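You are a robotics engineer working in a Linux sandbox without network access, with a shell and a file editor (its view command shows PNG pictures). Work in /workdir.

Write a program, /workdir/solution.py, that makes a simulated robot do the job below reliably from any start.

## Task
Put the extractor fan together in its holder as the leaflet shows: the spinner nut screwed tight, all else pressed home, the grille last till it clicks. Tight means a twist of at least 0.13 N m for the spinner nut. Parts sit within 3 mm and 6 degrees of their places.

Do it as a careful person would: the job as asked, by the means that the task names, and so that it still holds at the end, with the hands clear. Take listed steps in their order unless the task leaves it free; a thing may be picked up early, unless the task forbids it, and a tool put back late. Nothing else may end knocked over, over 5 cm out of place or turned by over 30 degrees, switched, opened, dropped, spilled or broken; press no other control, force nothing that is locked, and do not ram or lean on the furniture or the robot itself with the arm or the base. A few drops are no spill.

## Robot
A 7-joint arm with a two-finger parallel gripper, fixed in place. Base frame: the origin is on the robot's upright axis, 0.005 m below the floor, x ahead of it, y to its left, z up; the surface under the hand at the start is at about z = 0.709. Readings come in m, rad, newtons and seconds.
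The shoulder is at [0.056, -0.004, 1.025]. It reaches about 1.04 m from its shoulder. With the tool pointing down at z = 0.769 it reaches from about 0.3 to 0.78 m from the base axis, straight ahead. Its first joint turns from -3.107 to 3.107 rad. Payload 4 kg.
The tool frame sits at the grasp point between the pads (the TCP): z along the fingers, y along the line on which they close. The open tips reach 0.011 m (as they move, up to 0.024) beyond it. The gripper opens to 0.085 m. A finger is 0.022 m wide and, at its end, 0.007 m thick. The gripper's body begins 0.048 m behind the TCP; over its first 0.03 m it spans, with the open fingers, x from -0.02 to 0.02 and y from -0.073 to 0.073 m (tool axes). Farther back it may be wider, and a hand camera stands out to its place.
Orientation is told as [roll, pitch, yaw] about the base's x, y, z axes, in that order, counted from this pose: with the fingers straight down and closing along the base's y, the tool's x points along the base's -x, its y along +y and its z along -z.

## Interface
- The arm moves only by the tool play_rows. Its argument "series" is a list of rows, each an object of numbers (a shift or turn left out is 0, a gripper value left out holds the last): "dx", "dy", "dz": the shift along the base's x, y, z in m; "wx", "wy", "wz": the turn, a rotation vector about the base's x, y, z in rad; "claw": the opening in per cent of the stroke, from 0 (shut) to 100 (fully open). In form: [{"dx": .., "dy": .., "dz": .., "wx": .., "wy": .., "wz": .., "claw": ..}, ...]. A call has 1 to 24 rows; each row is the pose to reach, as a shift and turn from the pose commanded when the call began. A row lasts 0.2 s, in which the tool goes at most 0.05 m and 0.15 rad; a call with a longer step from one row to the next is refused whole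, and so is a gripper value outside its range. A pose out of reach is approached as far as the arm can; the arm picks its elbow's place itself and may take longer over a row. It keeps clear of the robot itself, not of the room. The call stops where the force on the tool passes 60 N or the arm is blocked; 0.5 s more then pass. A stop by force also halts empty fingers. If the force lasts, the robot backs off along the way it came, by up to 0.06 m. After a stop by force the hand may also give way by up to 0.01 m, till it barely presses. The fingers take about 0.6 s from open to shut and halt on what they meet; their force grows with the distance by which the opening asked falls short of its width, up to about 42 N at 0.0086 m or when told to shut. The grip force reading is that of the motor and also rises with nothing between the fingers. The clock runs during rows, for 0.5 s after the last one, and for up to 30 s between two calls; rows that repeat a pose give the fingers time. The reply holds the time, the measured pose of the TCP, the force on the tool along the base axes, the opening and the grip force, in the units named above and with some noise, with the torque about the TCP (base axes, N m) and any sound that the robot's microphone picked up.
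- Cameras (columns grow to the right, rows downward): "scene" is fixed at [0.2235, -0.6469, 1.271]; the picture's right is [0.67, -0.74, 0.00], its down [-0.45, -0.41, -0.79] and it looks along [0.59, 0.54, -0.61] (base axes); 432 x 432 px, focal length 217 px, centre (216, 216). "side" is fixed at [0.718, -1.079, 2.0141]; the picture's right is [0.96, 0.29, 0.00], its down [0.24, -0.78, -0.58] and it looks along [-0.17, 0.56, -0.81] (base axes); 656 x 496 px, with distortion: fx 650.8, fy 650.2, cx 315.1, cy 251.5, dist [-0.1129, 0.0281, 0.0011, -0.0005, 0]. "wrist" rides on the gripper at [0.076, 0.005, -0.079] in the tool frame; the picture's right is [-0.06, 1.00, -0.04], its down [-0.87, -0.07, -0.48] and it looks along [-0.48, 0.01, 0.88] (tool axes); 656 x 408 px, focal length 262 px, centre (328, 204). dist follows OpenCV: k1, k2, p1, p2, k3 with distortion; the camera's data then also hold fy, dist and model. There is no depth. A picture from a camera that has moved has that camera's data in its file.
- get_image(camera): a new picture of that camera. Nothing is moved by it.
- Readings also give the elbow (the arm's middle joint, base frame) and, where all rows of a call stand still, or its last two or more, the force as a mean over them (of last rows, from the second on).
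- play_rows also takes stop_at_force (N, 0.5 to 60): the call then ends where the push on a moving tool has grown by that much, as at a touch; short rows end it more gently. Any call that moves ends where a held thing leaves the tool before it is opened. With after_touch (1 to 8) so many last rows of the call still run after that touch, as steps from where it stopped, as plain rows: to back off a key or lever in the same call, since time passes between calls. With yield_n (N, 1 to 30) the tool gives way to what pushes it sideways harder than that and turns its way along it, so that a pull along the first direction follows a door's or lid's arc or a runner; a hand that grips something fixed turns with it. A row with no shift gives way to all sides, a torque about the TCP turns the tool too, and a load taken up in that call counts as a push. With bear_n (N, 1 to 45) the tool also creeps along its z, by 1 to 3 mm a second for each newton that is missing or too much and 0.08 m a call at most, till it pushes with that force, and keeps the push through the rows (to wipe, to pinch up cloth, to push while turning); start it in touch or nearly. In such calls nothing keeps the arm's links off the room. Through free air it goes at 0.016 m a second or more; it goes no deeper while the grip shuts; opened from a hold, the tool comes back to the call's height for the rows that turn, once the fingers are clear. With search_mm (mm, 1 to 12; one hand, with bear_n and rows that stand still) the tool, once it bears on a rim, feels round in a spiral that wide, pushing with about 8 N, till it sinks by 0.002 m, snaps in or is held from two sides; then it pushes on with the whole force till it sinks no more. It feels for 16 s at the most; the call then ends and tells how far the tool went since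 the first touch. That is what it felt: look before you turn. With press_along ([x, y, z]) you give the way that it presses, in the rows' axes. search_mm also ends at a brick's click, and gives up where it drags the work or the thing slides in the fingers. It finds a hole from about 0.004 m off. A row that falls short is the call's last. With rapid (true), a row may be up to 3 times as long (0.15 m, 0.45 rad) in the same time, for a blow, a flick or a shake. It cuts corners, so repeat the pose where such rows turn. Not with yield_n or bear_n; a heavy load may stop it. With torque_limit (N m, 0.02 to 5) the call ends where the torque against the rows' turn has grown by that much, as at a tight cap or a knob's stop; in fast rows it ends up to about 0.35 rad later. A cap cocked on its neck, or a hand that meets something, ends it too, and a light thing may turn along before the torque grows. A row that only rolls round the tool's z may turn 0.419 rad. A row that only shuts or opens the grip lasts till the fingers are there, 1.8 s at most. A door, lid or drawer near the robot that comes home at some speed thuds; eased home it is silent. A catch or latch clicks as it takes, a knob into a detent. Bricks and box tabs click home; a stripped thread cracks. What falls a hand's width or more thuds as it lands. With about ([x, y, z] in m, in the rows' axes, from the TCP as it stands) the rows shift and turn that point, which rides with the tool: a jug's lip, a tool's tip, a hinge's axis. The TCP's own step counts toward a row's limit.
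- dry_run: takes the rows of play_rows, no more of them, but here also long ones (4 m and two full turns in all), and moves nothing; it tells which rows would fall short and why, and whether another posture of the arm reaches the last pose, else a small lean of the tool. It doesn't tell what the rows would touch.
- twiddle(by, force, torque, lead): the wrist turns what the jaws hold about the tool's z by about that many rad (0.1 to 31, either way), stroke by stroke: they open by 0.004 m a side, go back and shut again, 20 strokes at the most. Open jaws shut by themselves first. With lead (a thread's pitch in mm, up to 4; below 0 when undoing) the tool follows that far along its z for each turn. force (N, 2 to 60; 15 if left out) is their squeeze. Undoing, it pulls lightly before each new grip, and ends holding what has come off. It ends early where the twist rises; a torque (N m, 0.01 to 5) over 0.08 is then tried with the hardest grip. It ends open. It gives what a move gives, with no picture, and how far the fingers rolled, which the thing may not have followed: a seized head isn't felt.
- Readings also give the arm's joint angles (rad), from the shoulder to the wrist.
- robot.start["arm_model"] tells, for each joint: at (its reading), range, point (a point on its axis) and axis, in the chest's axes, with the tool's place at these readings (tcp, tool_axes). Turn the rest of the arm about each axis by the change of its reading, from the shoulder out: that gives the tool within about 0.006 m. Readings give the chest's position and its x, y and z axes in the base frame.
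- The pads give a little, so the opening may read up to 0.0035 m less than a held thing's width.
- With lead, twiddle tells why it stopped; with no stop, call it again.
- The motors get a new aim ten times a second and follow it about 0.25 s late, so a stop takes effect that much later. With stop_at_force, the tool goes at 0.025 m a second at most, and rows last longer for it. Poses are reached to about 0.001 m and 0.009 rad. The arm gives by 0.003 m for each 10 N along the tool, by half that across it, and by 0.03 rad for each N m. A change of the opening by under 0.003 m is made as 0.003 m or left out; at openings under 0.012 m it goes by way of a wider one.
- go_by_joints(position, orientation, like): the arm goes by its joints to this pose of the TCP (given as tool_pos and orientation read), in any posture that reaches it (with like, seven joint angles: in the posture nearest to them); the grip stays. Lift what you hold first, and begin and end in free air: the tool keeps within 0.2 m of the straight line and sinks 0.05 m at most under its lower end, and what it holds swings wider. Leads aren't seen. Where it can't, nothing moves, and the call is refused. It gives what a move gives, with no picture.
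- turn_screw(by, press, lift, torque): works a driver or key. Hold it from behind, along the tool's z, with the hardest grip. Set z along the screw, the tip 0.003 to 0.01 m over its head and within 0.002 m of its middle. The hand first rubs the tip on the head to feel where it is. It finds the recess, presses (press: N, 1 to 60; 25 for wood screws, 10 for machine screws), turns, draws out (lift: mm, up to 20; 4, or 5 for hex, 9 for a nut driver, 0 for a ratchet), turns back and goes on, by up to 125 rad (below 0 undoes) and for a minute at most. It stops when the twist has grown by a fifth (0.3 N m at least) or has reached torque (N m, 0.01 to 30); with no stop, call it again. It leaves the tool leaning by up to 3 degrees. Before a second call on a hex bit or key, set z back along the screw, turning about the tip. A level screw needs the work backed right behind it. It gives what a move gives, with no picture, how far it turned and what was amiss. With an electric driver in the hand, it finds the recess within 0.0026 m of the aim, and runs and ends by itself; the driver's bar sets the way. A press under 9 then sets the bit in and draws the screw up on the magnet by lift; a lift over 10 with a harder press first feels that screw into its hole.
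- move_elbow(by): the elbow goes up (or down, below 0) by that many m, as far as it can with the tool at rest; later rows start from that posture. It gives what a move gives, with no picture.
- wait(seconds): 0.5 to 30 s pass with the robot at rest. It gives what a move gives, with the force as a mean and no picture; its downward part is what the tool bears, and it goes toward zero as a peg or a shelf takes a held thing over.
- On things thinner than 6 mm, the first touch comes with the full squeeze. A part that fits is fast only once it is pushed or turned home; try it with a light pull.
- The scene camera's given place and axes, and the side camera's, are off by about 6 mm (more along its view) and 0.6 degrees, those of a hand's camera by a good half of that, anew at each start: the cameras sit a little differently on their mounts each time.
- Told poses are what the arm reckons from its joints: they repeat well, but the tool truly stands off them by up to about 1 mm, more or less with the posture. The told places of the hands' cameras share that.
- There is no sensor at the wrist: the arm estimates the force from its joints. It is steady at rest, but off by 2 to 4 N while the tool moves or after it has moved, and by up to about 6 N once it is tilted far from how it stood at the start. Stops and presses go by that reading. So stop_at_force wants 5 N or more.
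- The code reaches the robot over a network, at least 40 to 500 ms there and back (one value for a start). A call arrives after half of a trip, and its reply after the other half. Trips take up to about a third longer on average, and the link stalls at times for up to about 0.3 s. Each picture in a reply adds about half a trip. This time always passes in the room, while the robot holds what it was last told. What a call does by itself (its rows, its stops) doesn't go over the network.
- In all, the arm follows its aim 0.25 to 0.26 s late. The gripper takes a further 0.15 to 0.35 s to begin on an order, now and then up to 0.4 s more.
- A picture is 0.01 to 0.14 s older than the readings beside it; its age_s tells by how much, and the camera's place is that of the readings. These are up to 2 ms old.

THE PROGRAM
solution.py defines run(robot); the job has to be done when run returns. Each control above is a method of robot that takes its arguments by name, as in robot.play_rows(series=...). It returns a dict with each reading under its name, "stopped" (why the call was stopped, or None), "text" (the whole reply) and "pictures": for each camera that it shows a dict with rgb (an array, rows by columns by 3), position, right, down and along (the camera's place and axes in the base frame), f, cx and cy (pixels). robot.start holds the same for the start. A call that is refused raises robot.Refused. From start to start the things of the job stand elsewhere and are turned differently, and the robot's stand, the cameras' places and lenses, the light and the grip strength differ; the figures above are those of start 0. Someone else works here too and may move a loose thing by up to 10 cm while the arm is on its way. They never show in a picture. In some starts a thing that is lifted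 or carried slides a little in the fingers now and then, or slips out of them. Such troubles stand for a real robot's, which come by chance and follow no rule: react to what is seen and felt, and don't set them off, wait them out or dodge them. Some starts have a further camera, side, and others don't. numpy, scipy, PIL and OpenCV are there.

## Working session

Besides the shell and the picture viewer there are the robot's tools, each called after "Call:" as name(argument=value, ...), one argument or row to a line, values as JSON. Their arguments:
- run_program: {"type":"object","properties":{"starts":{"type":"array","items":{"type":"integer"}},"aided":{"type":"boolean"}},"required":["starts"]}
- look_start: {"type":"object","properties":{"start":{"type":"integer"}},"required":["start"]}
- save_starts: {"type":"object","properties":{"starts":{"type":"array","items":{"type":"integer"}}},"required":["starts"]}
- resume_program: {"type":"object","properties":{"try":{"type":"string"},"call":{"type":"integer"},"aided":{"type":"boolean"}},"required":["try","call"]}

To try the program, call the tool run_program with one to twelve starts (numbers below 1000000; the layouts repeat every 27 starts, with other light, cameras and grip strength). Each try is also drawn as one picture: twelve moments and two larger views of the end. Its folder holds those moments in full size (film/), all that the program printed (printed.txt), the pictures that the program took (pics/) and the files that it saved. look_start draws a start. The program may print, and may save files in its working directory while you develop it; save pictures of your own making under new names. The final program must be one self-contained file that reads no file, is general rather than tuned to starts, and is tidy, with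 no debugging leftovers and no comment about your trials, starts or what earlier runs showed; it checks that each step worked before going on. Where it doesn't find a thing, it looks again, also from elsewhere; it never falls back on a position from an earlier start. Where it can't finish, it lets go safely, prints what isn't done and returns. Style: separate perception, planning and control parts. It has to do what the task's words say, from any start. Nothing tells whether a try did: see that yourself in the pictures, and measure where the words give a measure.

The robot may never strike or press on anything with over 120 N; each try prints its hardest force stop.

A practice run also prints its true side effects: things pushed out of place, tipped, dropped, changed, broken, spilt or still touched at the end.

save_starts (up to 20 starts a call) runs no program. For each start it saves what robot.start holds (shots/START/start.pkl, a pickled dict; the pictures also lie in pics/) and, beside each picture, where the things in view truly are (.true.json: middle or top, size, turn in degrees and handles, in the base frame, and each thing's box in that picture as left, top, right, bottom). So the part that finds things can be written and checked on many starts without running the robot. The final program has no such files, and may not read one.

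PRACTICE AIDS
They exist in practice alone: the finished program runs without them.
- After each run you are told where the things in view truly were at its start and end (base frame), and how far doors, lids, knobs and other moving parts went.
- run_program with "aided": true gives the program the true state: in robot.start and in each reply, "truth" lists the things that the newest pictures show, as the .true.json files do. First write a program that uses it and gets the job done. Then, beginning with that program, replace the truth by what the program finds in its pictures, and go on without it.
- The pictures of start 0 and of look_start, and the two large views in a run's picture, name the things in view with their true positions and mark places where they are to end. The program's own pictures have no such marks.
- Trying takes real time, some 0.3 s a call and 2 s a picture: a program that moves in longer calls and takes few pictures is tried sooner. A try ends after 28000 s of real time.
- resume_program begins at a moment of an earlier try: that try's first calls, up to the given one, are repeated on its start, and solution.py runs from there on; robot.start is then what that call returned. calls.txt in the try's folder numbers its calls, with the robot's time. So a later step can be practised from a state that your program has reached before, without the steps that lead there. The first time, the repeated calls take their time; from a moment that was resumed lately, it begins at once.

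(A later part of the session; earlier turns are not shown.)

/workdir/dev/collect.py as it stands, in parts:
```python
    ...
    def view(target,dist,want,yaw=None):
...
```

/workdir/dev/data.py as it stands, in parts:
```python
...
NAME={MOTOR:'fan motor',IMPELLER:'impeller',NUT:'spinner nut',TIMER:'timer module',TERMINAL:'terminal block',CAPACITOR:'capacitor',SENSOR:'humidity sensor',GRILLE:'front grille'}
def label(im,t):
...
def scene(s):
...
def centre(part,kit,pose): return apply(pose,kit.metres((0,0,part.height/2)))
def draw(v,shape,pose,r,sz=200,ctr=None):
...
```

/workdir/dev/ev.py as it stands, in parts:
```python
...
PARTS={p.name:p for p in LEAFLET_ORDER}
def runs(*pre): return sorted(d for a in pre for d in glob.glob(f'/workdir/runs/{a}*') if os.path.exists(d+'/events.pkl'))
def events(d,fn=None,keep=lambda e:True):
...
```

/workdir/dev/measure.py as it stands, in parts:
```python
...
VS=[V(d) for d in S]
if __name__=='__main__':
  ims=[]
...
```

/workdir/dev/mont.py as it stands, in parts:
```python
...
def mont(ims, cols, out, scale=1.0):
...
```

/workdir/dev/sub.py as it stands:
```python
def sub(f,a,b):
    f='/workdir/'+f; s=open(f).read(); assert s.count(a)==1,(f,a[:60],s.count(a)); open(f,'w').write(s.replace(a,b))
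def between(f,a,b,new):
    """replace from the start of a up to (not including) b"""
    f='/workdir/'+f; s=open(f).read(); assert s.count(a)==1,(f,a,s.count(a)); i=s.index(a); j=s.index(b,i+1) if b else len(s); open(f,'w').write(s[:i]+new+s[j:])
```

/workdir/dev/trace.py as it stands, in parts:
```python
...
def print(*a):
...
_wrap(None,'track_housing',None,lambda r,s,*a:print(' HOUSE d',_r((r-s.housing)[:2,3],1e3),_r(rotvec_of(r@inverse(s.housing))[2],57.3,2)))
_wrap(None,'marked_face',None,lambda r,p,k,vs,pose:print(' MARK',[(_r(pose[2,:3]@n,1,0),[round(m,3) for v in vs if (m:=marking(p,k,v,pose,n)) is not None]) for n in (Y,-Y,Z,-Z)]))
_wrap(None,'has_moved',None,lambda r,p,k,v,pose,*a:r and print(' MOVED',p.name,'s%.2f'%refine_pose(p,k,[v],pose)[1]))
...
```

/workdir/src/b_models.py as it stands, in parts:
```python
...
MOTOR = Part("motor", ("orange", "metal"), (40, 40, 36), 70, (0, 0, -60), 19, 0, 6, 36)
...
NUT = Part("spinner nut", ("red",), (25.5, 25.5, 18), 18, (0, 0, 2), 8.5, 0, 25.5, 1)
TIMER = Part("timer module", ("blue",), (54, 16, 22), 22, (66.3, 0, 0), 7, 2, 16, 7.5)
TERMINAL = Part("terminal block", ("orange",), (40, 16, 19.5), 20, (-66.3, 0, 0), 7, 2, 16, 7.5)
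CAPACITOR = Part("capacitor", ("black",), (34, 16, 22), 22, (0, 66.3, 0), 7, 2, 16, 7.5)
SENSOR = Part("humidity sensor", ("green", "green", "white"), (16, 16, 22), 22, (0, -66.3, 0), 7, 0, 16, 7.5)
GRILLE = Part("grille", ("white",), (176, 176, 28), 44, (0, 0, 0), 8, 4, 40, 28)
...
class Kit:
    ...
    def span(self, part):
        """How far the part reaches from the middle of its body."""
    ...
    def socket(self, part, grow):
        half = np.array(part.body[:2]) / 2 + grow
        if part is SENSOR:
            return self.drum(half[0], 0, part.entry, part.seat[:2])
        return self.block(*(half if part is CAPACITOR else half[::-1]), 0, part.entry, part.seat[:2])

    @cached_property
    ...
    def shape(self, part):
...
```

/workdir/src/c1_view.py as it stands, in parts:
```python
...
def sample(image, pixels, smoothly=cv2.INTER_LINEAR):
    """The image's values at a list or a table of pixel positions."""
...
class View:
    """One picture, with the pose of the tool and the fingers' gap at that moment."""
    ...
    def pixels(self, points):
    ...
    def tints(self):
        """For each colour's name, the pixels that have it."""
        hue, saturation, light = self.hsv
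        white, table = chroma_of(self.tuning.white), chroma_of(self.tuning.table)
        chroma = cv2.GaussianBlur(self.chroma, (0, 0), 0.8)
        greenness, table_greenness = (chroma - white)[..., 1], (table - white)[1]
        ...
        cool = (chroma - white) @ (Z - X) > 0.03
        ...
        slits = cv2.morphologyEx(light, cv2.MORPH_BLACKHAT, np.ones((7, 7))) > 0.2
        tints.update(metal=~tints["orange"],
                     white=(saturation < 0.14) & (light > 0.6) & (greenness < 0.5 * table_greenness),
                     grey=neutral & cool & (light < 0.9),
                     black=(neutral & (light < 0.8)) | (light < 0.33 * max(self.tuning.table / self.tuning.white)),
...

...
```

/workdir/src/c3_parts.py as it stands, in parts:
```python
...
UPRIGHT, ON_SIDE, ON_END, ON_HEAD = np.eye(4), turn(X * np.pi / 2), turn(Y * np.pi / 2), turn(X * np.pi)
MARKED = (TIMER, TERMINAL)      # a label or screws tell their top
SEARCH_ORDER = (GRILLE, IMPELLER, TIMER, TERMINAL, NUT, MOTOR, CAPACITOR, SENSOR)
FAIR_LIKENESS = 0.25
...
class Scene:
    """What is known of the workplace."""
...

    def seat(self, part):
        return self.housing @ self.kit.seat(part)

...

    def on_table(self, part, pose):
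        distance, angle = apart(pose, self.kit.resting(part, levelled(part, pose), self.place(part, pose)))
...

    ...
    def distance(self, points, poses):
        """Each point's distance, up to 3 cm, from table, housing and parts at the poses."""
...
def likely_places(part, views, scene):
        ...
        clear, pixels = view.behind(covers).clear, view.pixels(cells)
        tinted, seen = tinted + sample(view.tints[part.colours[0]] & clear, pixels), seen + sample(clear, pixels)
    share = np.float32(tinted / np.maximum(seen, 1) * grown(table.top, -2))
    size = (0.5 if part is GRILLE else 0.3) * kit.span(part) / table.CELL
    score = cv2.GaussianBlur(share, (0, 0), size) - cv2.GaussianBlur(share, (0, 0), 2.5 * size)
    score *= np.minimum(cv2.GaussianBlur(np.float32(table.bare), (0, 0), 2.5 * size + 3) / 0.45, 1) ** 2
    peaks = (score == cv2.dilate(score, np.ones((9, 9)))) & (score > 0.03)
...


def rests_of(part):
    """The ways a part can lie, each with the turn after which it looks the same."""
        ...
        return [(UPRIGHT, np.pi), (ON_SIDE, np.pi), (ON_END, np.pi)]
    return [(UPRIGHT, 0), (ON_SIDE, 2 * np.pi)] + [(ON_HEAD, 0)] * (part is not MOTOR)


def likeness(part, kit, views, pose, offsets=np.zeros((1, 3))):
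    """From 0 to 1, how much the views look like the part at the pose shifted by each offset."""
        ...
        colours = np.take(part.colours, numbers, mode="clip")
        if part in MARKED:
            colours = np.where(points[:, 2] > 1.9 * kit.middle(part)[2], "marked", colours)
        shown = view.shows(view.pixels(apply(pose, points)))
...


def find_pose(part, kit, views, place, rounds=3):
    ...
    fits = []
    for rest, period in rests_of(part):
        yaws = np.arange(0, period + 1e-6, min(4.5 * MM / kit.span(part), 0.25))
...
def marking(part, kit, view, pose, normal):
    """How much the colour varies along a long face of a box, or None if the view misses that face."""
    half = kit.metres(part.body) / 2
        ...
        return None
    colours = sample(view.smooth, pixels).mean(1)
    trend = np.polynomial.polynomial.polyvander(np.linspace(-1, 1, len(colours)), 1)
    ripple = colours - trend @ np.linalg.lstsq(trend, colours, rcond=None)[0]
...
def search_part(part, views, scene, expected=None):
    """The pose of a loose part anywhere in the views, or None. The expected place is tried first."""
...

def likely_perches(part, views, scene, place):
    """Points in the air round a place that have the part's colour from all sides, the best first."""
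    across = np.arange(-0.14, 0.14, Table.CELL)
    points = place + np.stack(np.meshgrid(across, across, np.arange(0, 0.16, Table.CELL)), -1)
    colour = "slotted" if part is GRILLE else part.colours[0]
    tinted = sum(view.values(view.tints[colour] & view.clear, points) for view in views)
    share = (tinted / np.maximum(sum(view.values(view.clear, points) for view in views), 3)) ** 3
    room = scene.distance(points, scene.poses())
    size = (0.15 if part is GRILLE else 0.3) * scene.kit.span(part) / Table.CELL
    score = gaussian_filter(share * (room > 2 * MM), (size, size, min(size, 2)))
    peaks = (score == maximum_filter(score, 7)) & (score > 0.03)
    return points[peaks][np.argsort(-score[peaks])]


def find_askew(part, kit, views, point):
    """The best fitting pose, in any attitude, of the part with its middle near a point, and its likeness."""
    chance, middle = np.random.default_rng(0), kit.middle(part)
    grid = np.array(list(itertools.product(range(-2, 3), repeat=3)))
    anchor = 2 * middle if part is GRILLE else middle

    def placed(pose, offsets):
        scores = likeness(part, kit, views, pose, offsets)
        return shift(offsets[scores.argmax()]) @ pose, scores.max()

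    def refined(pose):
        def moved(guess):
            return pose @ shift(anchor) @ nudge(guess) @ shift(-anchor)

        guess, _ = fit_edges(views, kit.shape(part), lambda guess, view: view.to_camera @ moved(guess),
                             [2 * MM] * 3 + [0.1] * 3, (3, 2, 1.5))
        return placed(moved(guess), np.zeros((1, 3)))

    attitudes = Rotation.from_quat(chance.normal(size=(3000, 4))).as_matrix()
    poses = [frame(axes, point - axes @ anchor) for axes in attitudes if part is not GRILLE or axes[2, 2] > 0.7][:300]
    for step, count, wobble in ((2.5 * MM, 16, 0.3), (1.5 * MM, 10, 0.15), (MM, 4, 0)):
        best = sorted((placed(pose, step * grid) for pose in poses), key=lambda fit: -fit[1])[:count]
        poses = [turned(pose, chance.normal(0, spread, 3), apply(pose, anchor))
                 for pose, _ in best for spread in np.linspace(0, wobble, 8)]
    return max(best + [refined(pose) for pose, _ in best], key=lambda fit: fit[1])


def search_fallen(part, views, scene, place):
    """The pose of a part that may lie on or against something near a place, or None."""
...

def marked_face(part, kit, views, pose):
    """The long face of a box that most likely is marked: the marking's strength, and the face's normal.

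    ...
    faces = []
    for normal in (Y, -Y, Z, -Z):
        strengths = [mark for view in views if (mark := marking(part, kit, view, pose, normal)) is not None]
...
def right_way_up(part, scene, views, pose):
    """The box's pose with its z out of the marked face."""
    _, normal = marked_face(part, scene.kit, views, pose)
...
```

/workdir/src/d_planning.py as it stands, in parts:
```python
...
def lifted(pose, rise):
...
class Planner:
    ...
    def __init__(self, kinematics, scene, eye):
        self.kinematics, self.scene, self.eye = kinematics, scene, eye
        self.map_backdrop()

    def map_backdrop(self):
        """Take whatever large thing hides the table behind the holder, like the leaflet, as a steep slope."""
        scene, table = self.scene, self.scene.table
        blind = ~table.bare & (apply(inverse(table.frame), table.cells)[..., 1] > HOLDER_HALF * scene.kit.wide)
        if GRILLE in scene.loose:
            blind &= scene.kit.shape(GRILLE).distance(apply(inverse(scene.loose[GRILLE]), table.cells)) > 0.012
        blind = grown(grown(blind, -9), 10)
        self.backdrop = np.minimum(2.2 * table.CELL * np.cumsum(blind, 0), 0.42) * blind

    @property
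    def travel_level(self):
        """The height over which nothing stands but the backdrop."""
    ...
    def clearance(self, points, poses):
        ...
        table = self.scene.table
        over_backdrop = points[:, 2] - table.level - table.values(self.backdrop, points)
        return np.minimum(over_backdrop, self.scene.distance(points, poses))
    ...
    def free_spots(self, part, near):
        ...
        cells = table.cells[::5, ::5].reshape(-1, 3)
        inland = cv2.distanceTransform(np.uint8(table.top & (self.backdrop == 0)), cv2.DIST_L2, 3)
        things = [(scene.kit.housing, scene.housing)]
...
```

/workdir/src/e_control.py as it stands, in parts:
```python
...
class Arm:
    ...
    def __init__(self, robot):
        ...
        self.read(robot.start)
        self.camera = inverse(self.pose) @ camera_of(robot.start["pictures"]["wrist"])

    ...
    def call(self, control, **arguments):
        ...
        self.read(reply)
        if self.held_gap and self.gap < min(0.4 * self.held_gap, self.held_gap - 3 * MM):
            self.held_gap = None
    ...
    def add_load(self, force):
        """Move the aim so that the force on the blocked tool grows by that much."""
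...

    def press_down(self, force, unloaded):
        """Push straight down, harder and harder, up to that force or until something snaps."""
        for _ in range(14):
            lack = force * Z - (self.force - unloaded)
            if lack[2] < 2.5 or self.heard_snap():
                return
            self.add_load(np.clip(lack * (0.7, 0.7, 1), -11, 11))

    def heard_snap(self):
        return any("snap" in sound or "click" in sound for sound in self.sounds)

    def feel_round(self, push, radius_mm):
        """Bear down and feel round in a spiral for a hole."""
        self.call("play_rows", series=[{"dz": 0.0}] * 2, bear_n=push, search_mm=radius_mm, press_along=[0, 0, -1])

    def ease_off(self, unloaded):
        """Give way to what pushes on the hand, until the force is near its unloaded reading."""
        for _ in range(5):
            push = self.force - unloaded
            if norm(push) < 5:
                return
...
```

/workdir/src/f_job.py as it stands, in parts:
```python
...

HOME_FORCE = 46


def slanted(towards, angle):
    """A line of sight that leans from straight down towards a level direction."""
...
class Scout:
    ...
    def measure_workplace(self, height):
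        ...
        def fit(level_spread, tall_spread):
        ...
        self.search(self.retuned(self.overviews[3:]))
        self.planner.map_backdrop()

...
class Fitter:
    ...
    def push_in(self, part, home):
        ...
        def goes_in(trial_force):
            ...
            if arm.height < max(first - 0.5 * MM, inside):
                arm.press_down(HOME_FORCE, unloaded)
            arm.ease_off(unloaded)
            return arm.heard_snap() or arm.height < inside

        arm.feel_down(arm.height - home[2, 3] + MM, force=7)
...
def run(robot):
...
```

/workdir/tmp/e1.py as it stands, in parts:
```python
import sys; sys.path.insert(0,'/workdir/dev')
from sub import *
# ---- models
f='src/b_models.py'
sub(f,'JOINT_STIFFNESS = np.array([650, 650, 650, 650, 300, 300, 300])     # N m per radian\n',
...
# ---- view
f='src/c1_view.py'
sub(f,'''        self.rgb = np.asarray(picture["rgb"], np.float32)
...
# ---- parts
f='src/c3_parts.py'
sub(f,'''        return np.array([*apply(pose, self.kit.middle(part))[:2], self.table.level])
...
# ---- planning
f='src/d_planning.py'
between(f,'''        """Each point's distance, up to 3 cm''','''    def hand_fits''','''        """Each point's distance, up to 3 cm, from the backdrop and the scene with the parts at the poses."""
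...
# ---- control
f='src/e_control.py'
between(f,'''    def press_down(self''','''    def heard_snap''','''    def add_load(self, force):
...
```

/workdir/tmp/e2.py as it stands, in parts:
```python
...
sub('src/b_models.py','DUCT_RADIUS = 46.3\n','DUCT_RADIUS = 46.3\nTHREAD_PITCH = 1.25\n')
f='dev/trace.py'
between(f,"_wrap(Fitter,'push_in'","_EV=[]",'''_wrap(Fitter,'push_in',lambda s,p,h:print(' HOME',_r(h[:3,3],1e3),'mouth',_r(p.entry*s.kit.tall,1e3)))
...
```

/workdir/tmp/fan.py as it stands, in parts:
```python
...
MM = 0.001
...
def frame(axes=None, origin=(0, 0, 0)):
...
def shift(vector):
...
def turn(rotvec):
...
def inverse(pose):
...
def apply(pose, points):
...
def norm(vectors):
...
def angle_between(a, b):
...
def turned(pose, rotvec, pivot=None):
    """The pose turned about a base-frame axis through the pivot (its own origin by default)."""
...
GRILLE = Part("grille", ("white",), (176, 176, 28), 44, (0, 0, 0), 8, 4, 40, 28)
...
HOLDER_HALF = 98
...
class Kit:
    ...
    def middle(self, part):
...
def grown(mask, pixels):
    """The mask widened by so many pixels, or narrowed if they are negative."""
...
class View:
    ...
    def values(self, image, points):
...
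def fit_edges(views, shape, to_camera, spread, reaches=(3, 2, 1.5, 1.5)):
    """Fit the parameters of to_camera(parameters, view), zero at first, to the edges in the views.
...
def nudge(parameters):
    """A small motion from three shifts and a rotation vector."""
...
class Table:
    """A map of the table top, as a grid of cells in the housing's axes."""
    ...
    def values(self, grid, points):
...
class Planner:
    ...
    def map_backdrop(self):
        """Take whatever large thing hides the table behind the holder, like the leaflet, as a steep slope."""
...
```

View /workdir/tmp/m.png

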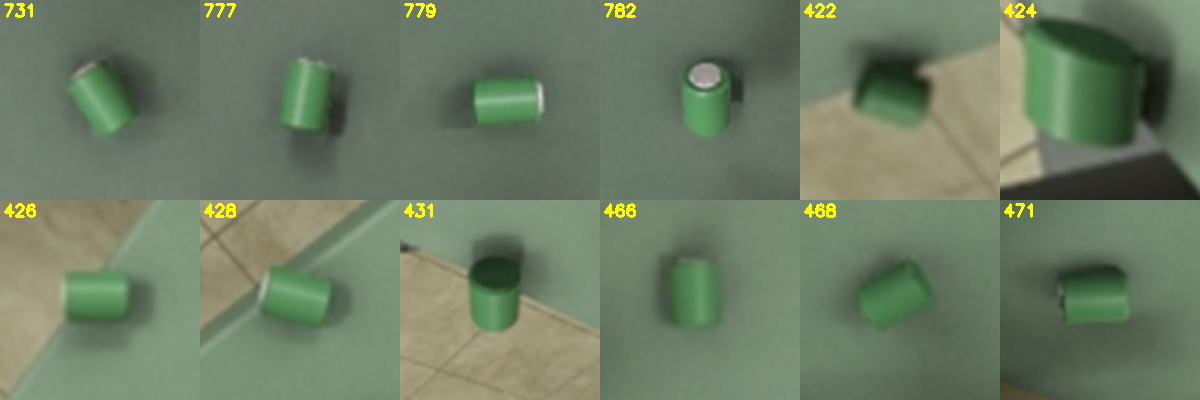

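```bash
cd /workdir && cat > tmp/e3.py <<'EOF'
import sys; sys.path.insert(0,'/workdir/dev')
from sub import *
sub('src/b_models.py','("green", "green", "white")','("green", "marked")')
sub('src/c1_view.py','''                     grey=neutral''','''                     pale=neutral & (light > 0.25),
                     grey=neutral''')
f='src/c3_parts.py'
sub(f,'MARKED = (TIMER, TERMINAL)      # a label or screws tell their top',
 'MARKED = {TIMER: (Y, -Y, Z, -Z), TERMINAL: (Y, -Y, Z, -Z), SENSOR: (Z, -Z)}     # which face is the top, only a mark tells')
sub(f,'def rests_of(part):','def rests_of(part, kit):')
sub(f,'in rests_of(part):','in rests_of(part, kit):')
sub(f,'''    return [(UPRIGHT, 0), (ON_SIDE, 2 * np.pi)] + [(ON_HEAD, 0)] * (part is not MOTOR)
''','''    rests = [(UPRIGHT, 0), (ON_SIDE, 2 * np.pi)]
    if part is NUT:
        rests.append((turn(X * np.arctan2(6 * kit.tall, -5.6 * kit.wide)), 2 * np.pi))
    return rests if part is MOTOR else rests + [(ON_HEAD, 0)]
''')
sub(f,'''        if part in MARKED:
            colours = np.where''','''        if part in MARKED:
            colours = np.where''')
sub(f,'''"""How much the colour varies along a long face of a box, or None if the view misses that face."""''',
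'''"""How strongly a face shows a label, screws or a pale dot, or None if the view misses that face."""''')
sub(f,'''    colours = sample(view.smooth, pixels).mean(1)
''','''    if part is SENSOR:
        return 0.25 * float(sample(view.tints["pale"], pixels[10:23]).mean())
    colours = sample(view.smooth, pixels).mean(1)
''')
sub(f,'"""The long face of a box that most likely is marked:','"""The face that most likely is marked:')
sub(f,'for normal in (Y, -Y, Z, -Z):','for normal in MARKED[part]:')
sub(f,'''"""The box's pose with its z out''','''"""The part's pose with its z out''')
f='src/e_control.py'
between(f,'''    def press_down(self''','''    def heard_snap''','''    def press_down(self, force, unloaded):
        """Push straight down, harder and harder, up to that force or until something snaps."""
        for _ in range(10):
            lack = force * Z - (self.force - unloaded)
            if lack[2] < 2.5 or self.heard_snap():
                return
            self.add_load(np.clip(lack * (0.7, 0.7, 1), -11, 11))

    def press_hard(self, unloaded):
        """Push down as hard as the robot will, unless something snaps before."""
        self.press_down(30, unloaded)
        for _ in range(3):
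            before = self.height
            if not self.heard_snap():
                self.call("play_rows", series=[{"dz": 0.0}] * 8, bear_n=45, press_along=[0, 0, -1])
            if self.height > before - 1.5 * MM:
                return

''')
sub(f,'''            push = self.force - unloaded
            if norm(push) < 5:''','''            push = self.force - unloaded - 2 * Z
            if norm(push) < 4.5:''')
sub(f,'''        if self.held_gap and self.gap < min(0.4 * self.held_gap, self.held_gap - 3 * MM):''',
'''        if self.held_gap and (self.gap < 0.4 * self.held_gap or "left the tool" in (self.stopped or "")):''')
f='src/f_job.py'
sub(f,'''HOME_FORCE = 46


''','')
sub(f,'''                arm.press_down(HOME_FORCE, unloaded)
            arm.ease_off(unloaded)
            return arm.heard_snap() or arm.height < inside
''','''                arm.press_hard(unloaded)
            last = arm.height
            arm.ease_off(unloaded)
            return arm.heard_snap() or last < inside
''')
sub(f,'''            arm.press_down(HOME_FORCE, unloaded)
            arm.ease_off(unloaded)
        proud = arm.height - pose[2, 3]
''','''            arm.press_hard(unloaded)
        proud = arm.height - pose[2, 3]
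        arm.ease_off(unloaded)
''')
sub('dev/trace.py','for n in (Y,-Y,Z,-Z)','for n in MARKED[p]')
EOF
python3 tmp/e3.py; cat > dev/t_fall.py <<'EOF'
"""t_fall.py parts runs"""
from ev import *
def fallen(pre,parts):
    for d in runs(*pre):
        for e in events(d,'fallen',lambda e:e['part'][:3] in parts):
            t=Table.__new__(Table); t.__dict__.update(e.table)
            xs,ys=np.meshgrid(*(np.arange(end,-end,t.CELL) for end in t.CORNER)); t.cells=apply(t.frame,np.dstack([xs,ys,0*xs]))
            e.scene=Scene(e.kit,e.housing,t,{PARTS[k]:v for k,v in e.loose.items()},[PARTS[k] for k in e.fitted])
            if hasattr(e.scene,'map_backdrop'): e.scene.map_backdrop()
            e.V=[View(e.log[n-1][2]['pictures']['wrist'],tool,gap,e.view.tuning) for n,tool,gap in e.views]
            e.t=([t for n,_,_ in e.views for t in e.log[n-1][2]['truth'] if t['name']==NAME[e.part]] or [None])[-1]
            if e.t: e.c=np.array(e.t['centre']); yield e
if __name__=='__main__':
    ims=[]
    for e in fallen(sys.argv[2:],sys.argv[1]):
        t0=time.time(); P=likely_perches(e.part,e.V,e.scene,e.pose)[:4]
        r=search_fallen(e.part,e.V,e.scene,e.pose)
        print(e.run,e.n,e.part.name[:3],np.round(apply(inverse(e.housing),e.c)/MM),e.t['tilt'],'perch',np.round(norm(P-e.c)/MM),'->',None if r is None else 'err %.1f tilt %.0f s%.2f %s'%(norm(centre(e.part,e.kit,r)-e.c)/MM,57.3*angle_between(r[:3,2],Z),likeness(e.part,e.kit,e.V,r)[0],'T' if e.scene.on_table(e.part,r) else ''),'%.0fs'%(time.time()-t0),flush=True)
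        ims+=[label(draw(v,e.kit.shape(e.part),shift([9,9,0]) if r is None else r,1.4*e.kit.span(e.part),160,e.c),f'{e.run[4:]} {e.n}') for v in e.V]
    mont(ims,8,f'/workdir/tmp/f_{sys.argv[1]}.png')
EOF
export OMP_NUM_THREADS=1 OPENBLAS_NUM_THREADS=1; (python3 dev/t_fall.py mot 022 > tmp/p1.txt 2>&1 & python3 dev/t_fall.py gri 022 > tmp/p2.txt 2>&1; wait); cat tmp/p1.txt tmp/p2.txt
```

```text
022_123 75 mot [-21.   1. -22.] 42 perch [ 24. 105.  54.] -> None 33s
022_124 74 mot [ -0.  -0. -27.] 0 perch [77.] -> None 10s
022_124 92 mot [ -0.  -0. -27.] 0 perch [79.] -> None 9s
022_126 73 mot [228. -61. -32.] 0 perch [175. 119.] -> None 17s
022_126 91 mot [228. -61. -32.] 0 perch [306.] -> err 1.3 tilt 0 s0.44 T 4s
022_127 95 mot [115.  20. -29.] 0 perch [] -> None 0s
022_130 70 mot [221. -59. -58.] 90 perch [23.] -> err 0.8 tilt 90 s0.49 T 3s
022_130 91 mot [169. -24. -58.] 90 perch [25. 92.] -> err 1.6 tilt 90 s0.51 T 3s
022_125 900 gri [-1. -2. 27.] 4 perch [31. 31.] -> None 22s
022_125 918 gri [-1. -2. 27.] 4 perch [30. 33.] -> None 25s
022_127 588 gri [-1. -1. 29.] 0 perch [31. 30. 30.] -> None 28s
022_129 660 gri [-11.  -4.  30.] 4 perch [36. 66.] -> None 30s
022_130 793 gri [-236. -145.  -53.] 0 perch [38. 37.] -> err 1.3 tilt 0 s0.55 T 6s
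022_130 817 gri [-134.  -69.  -10.] 28 perch [39.] -> err 43.2 tilt 0 s0.31 T 11s
022_131 421 gri [-116.  -54.   -1.] 29 perch [37. 39.] -> err 51.0 tilt 0 s0.25 T 31s
022_133 554 gri [-36. -13.  25.] 4 perch [35. 32. 71.] -> None 25s
022_133 572 gri [-36. -13.  25.] 4 perch [31. 60.] -> None 23s
```

View /workdir/tmp/f_mot.png

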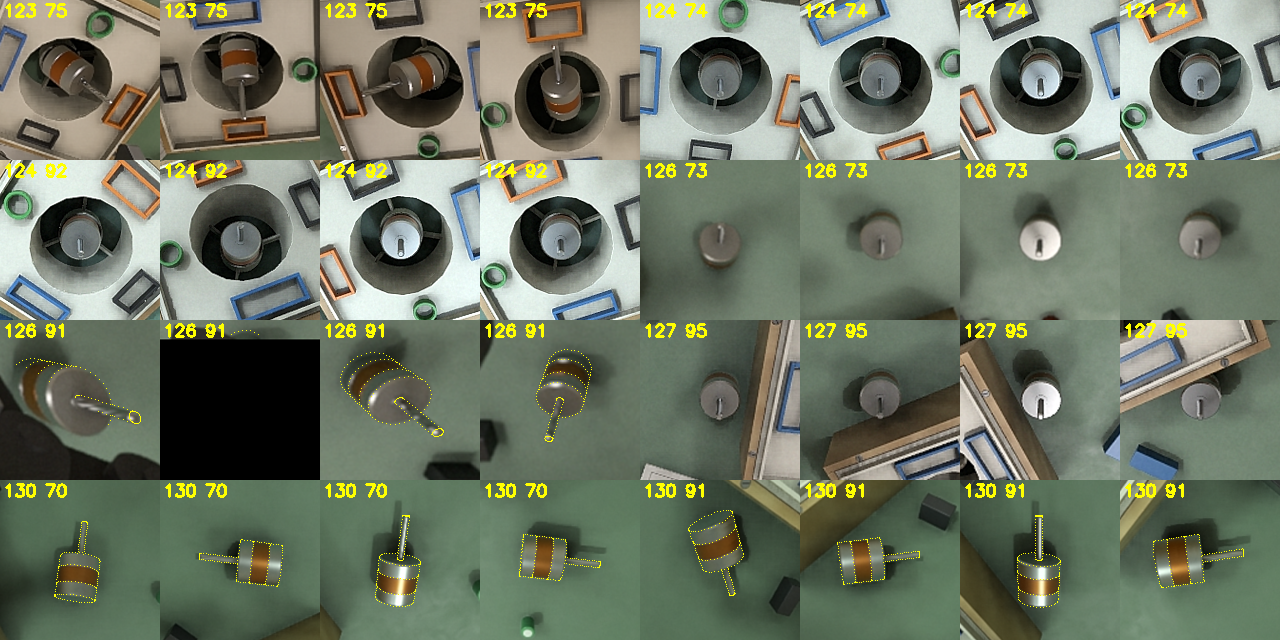

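View /workdir/tmp/f_gri.png

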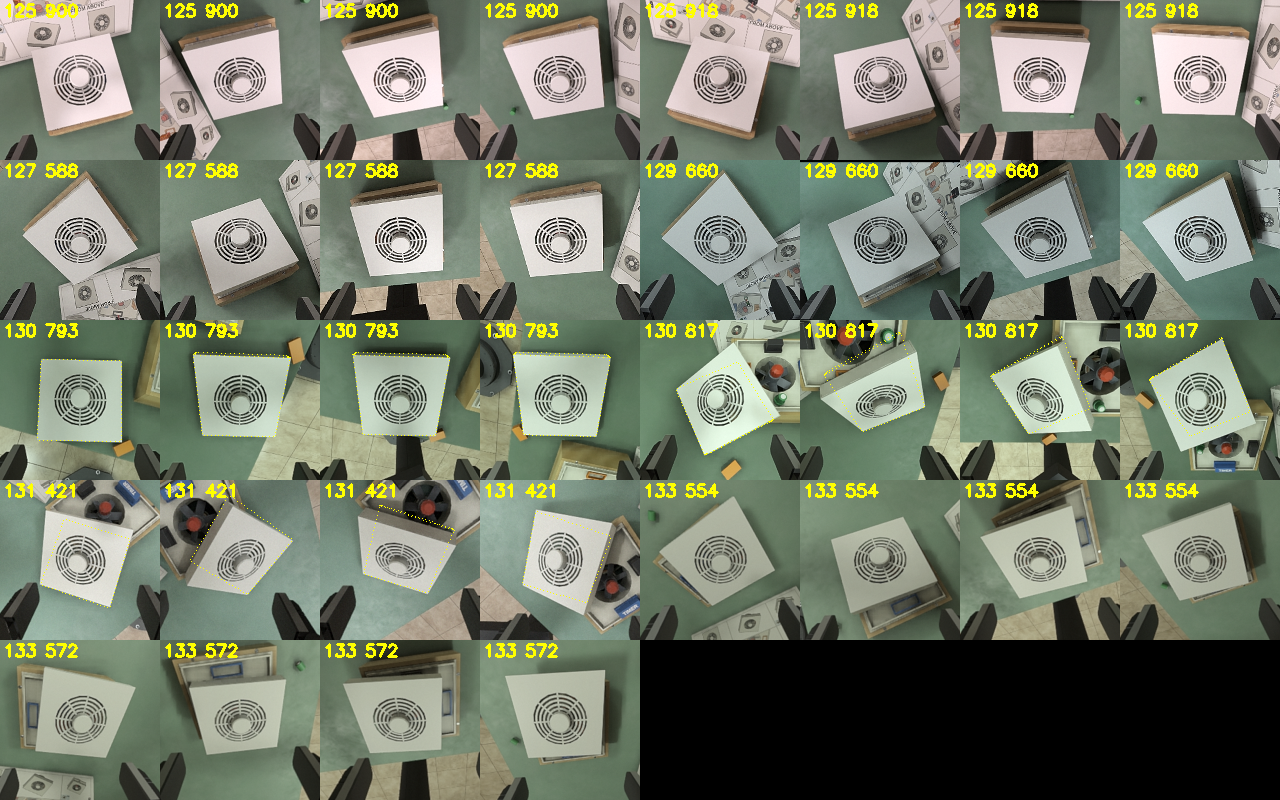

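```bash
cd /workdir && cat > tmp/e4.py <<'EOF'
import sys; sys.path.insert(0,'/workdir/dev')
from sub import *
f='src/c3_parts.py'
between(f,'def likely_perches(','def marked_face(','''def likely_perches(part, views, scene, place):
    """Points in the air round a place that have the part's colour from all sides, the best first."""
    across = np.arange(-0.16, 0.16, Table.CELL)
    points = place + np.stack(np.meshgrid(across, across, np.arange(0, 0.16, Table.CELL)), -1)
    colour = "slotted" if part is GRILLE else part.colours[0]
    tinted = sum(view.values(view.tints[colour] & view.clear, points) for view in views)
    share = (tinted / np.maximum(sum(view.values(view.clear, points) for view in views), 3)) ** 3
    room = scene.distance(points, scene.poses())
    size = 0.3 * scene.kit.span(part) / Table.CELL
    score = gaussian_filter(share * (room > 2 * MM), (size, size, min(size, 2)))
    peaks = (score == maximum_filter(score, 7)) & (score > 0.02)
    return points[peaks][np.argsort(-score[peaks])]


def anchor_of(part, kit):
    """The point of a part round which its telling colour lies."""
    return kit.middle(part) * (2 if part is GRILLE else 1)


def find_askew(part, kit, views, poses):
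    """The best fitting pose of the part near any of those, free to shift and turn every way, and its likeness."""
    chance, anchor = np.random.default_rng(0), anchor_of(part, kit)
    grid = np.array(list(itertools.product(range(-2, 3), range(-2, 3), range(-6, 7, 2))))

    def placed(pose, offsets):
        scores = likeness(part, kit, views, pose, offsets)
        return shift(offsets[scores.argmax()]) @ pose, scores.max()

    def refined(pose):
        def moved(guess):
            return pose @ shift(anchor) @ nudge(guess) @ shift(-anchor)

        guess, _ = fit_edges(views, kit.shape(part), lambda guess, view: view.to_camera @ moved(guess),
                             [3 * MM] * 3 + [0.1] * 3, (4, 3, 2, 1.5))
        return placed(moved(guess), np.zeros((1, 3)))

    for step, count, wobble in ((2.5 * MM, 16, 0.3), (1.5 * MM, 10, 0.12), (MM, 4, 0)):
        best = sorted((placed(pose, step * grid) for pose in poses), key=lambda fit: -fit[1])[:count]
        best += [refined(pose) for pose, _ in best[:4]]
        poses = [turned(pose, chance.normal(0, spread, 3), apply(pose, anchor))
                 for pose, _ in best for spread in np.linspace(0, wobble, 7)]
    return max(best, key=lambda fit: fit[1])


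def search_fallen(part, views, scene, place):
    """The pose of a part that fell near a place: on the table, into its seat, or on something. None if unseen."""
    kit = scene.kit
    attitudes = Rotation.from_quat(np.random.default_rng(0).normal(size=(3000, 4))).as_matrix()
    attitudes = [axes for axes in attitudes if part is not GRILLE or axes[2, 2] > 0.75][:300]
    seated = [lifted(scene.seat(part), proud * kit.tall) @ turn(Z * spin)
              for proud in np.arange(0, part.entry + 5, 8) for spin in np.arange(0, 1.1, 0.15)]
    tumbled = [[frame(axes, point - axes @ anchor_of(part, kit)) for axes in attitudes]
               for point in likely_perches(part, views, scene, place)[:3]]
    best = search_part(part, views, scene, place)
    best_score = FAIR_LIKENESS if best is None else 1.2 * likeness(part, kit, views, best)[0]
    for poses in [seated] + tumbled:
        if best_score > 0.58:
            break
        pose, score = find_askew(part, kit, views, poses)
        room = scene.distance(apply(pose, kit.shape(part).corners), scene.poses()).min()
        if score > best_score and room > -4 * MM:
            best, best_score = pose, score
    if best is not None and part.symmetry == 2 and best[2, 2] < -0.5:
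        return best @ shift(2 * kit.middle(part)) @ ON_HEAD
    return best


''')
sub(f,'''        tinted, seen = tinted + sample(view.tints[part.colours[0]] & clear, pixels), seen + sample(clear, pixels)
    share = np.float32(tinted / np.maximum(seen, 1) * grown(table.top, -2))
''','''        tint = view.tints[part.colours[0]] + 0.2 * (part is MOTOR) * view.tints["pale"]
        tinted, seen = tinted + sample(tint * clear, pixels), seen + sample(clear, pixels)
    share = np.float32(tinted / np.maximum(seen, 1) * grown(table.top, -2) * (table.backdrop < 0.04))
''')
sub(f,'''    def on_table(self''','''    def map_backdrop(self):
        """Take whatever large thing hides the table behind the holder, like the leaflet, as a steep slope."""
        table = self.table
        blind = ~table.bare & (apply(inverse(table.frame), table.cells)[..., 1] > HOLDER_HALF * self.kit.wide)
        if GRILLE in self.loose:
            blind &= self.kit.shape(GRILLE).distance(apply(inverse(self.loose[GRILLE]), table.cells)) > 0.012
        blind = grown(grown(blind, -9), 10)
        self.backdrop = np.minimum(2.2 * table.CELL * np.cumsum(blind, 0), 0.42) * blind

    def on_table(self''')
sub(f,'''    def seat(self, part):
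        return self.housing''','''    def __post_init__(self):
        self.map_backdrop()

    def seat(self, part):
        return self.housing''')
sub(f,'''grown(table.top, -2) * (table.backdrop < 0.04))
''','''grown(table.top, -2))
    if part is not GRILLE:
        share[scene.backdrop > 0.04] = 0
''')
f='src/d_planning.py'
between(f,'''        self.map_backdrop()
''','''    @property
    def travel_level''','\n')
sub(f,'table.values(self.backdrop, points)','table.values(self.scene.backdrop, points)')
sub(f,'(self.backdrop == 0)','(scene.backdrop == 0)')
sub('src/f_job.py','self.planner.map_backdrop()','self.scene.map_backdrop()')
EOF
python3 tmp/e4.py; export OMP_NUM_THREADS=1 OPENBLAS_NUM_THREADS=1; (python3 dev/t_fall.py mot 022 > tmp/p1.txt 2>&1 & python3 dev/t_fall.py gri 022 > tmp/p2.txt 2>&1; wait); cat tmp/p1.txt tmp/p2.txt
```

```text
022_123 75 mot [-21.   1. -22.] 42 perch [ 24.  54. 102. 200.] -> err 2.2 tilt 44 s0.58  60s
022_124 74 mot [ -0.  -0. -27.] 0 perch [ 77. 167.] -> err 0.3 tilt 0 s0.65  26s
022_124 92 mot [ -0.  -0. -27.] 0 perch [ 79. 166.] -> err 0.5 tilt 0 s0.69  29s
022_126 73 mot [228. -61. -32.] 0 perch [194. 160. 119. 109.] -> err 0.9 tilt 0 s0.50 T 3s
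022_126 91 mot [228. -61. -32.] 0 perch [306.] -> err 236.4 tilt 4 s0.51  22s
022_127 95 mot [115.  20. -29.] 0 perch [166. 230.] -> err 0.8 tilt 0 s0.53 T 3s
022_130 70 mot [221. -59. -58.] 90 perch [ 23. 163.] -> err 0.9 tilt 90 s0.49 T 5s
022_130 91 mot [169. -24. -58.] 90 perch [ 25.  91.  79. 124.] -> err 1.6 tilt 90 s0.51 T 10s
022_125 900 gri [-1. -2. 27.] 4 perch [10.] -> err 0.6 tilt 3 s0.64  17s
022_125 918 gri [-1. -2. 27.] 4 perch [9.] -> err 1.9 tilt 4 s0.62  21s
022_127 588 gri [-1. -1. 29.] 0 perch [8.] -> err 1.0 tilt 0 s0.60  21s
022_129 660 gri [-11.  -4.  30.] 4 perch [ 8. 61.] -> err 1.9 tilt 4 s0.57  42s
022_130 793 gri [-236. -145.  -53.] 0 perch [10.] -> err 1.3 tilt 0 s0.55 T 4s
022_130 817 gri [-134.  -69.  -10.] 28 perch [28.] -> err 43.2 tilt 0 s0.31 T 15s
022_131 421 gri [-116.  -54.   -1.] 29 perch [26.] -> err 1.8 tilt 28 s0.68  35s
022_133 554 gri [-36. -13.  25.] 4 perch [ 5. 68.] -> err 1.6 tilt 4 s0.61  23s
022_133 572 gri [-36. -13.  25.] 4 perch [14. 60.] -> err 1.5 tilt 3 s0.64  26s
```

```bash
cd /workdir && cat > tmp/e5.py <<'EOF'
import sys; sys.path.insert(0,'/workdir/dev')
from sub import *
f='src/c3_parts.py'
sub(f,'''[3 * MM] * 3 + [0.1] * 3, (4, 3, 2, 1.5))''','''[0.1 * span] * 3 + [0.1] * 3, np.geomspace(2 + 100 * span, 1.5, 5))''')
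sub(f,'''    chance, anchor = np.random.default_rng(0), anchor_of(part, kit)
''','''    chance, anchor, span = np.random.default_rng(0), anchor_of(part, kit), kit.span(part)
''')
sub(f,'''((2.5 * MM, 16, 0.3), (1.5 * MM, 10, 0.12), (MM, 4, 0)):''','''((2 * MM + span / 40, 16, 0.3), (1.5 * MM, 10, 0.12), (MM, 4, 0)):''')
sub('src/c1_view.py','metal=~tints["orange"],','metal=~tints["orange"] & (light > 0.17),')
EOF
python3 tmp/e5.py; export OMP_NUM_THREADS=1 OPENBLAS_NUM_THREADS=1; (python3 dev/t_fall.py mot,imp,spi 022 > tmp/p1.txt 2>&1 & python3 dev/t_fall.py gri,hum 022 > tmp/p2.txt 2>&1; wait); cat tmp/p1.txt tmp/p2.txt | sed 's/perch.*->//'
```

```text
Still running in the background as job /tmp/bash_jobs.1000/c19e2a2a8142 (pid 5838).
```

```bash
cd /workdir; for i in $(seq 50); do [ -f /tmp/bash_jobs.1000/c19e2a2a8142/rc ] && break; sleep 10; done; cat tmp/p1.txt tmp/p2.txt | sed 's/perch.*->//'
```

```text
022_123 75 mot [-21.   1. -22.] 42  err 1.3 tilt 37 s0.55  56s
022_124 74 mot [ -0.  -0. -27.] 0  err 0.3 tilt 0 s0.65  26s
022_124 92 mot [ -0.  -0. -27.] 0  err 2.5 tilt 0 s0.69  28s
022_125 117 imp [ 1. -1. -9.] 0  err 0.9 tilt 1 s0.58  97s
022_125 156 spi [161.  56. -51.] 135  err 0.8 tilt 132 s0.62  3s
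022_126 73 mot [228. -61. -32.] 0  err 0.9 tilt 0 s0.50 T 3s
022_126 91 mot [228. -61. -32.] 0  err 1.3 tilt 0 s0.42 T 22s
022_127 95 mot [115.  20. -29.] 0  err 0.8 tilt 0 s0.53 T 3s
022_127 162 imp [19. -2.  5.] 29  err 507.3 tilt 180 s0.47 T 85s
022_127 186 imp [19. -2.  5.] 29  err 1.3 tilt 29 s0.54  95s
022_127 259 spi [-184.  -36.  -26.] 0  err 0.8 tilt 2 s0.49  14s
022_129 108 imp [ 20. -11.  20.] 12  err 0.8 tilt 12 s0.50  103s
022_130 70 mot [221. -59. -58.] 90  err 0.9 tilt 90 s0.49 T 6s
022_130 91 mot [169. -24. -58.] 90  err 1.6 tilt 90 s0.51 T 6s
022_130 179 imp [ 14. -20.  14.] 1  err 0.8 tilt 1 s0.58  55s
022_131 146 spi [ 0.  0. 22.] 0  err 0.6 tilt 1 s0.56  27s
022_131 166 spi [-0. -0. 22.] 0  err 1.1 tilt 2 s0.58  26s
022_133 146 spi [ 0. -0. 17.] 0  err 0.9 tilt 1 s0.59  5s
022_133 169 spi [ 0. -0. 17.] 0  err 1.1 tilt 1 s0.52  24s
022_125 709 hum [-32. -54.   6.] 90  err 8.0 tilt 88 s0.49  23s
022_125 900 gri [-1. -2. 27.] 4  err 0.6 tilt 3 s0.64  17s
022_125 918 gri [-1. -2. 27.] 4  err 1.9 tilt 4 s0.62  20s
022_127 588 gri [-1. -1. 29.] 0  err 1.0 tilt 0 s0.60  19s
022_129 577 hum [-50. -67.  11.] 0  err 0.8 tilt 1 s0.59  15s
022_129 660 gri [-11.  -4.  30.] 4  err 1.9 tilt 4 s0.57  41s
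022_130 726 hum [ 131. -102.  -66.] 0  err 0.5 tilt 0 s0.58 T 1s
022_130 793 gri [-236. -145.  -53.] 0  err 1.3 tilt 0 s0.55 T 3s
022_130 817 gri [-134.  -69.  -10.] 28  err 1.9 tilt 28 s0.64  15s
022_131 373 hum [-33. -67.   9.] 90  err 1.6 tilt 111 s0.51  27s
022_131 387 hum [-34. -69.   9.] 90  err 3.7 tilt 85 s0.53  21s
022_131 421 gri [-116.  -54.   -1.] 29  err 1.8 tilt 28 s0.68  36s
022_133 417 hum [-123. -215.  -50.] 91  err 0.6 tilt 90 s0.38 T 26s
022_133 554 gri [-36. -13.  25.] 4  err 1.6 tilt 4 s0.61  21s
022_133 572 gri [-36. -13.  25.] 4  err 1.4 tilt 3 s0.64  23s
```

```bash
cd /workdir; cat > tmp/q.py <<'EOF'
import sys; sys.path[:0]=['/workdir/dev']
from t_fall import *
ims=[]
for e in fallen(['022_start127'],'imp'):
    r=search_part(e.part,e.V,e.scene,e.pose)
    ims+=[draw(v,e.kit.shape(e.part),r,.1,160) for v in e.V]; break
a=cv2.imread('/workdir/tmp/f_gri,hum.png')
for k in (0,9,10): ims+=[a[k//2*160:k//2*160+160,(k%2*4+i)*160:(k%2*4+i+1)*160] for i in range(4)]
mont(ims,8,'/workdir/tmp/m.png')
EOF
python3 tmp/q.py
```

```text
(no output)
```

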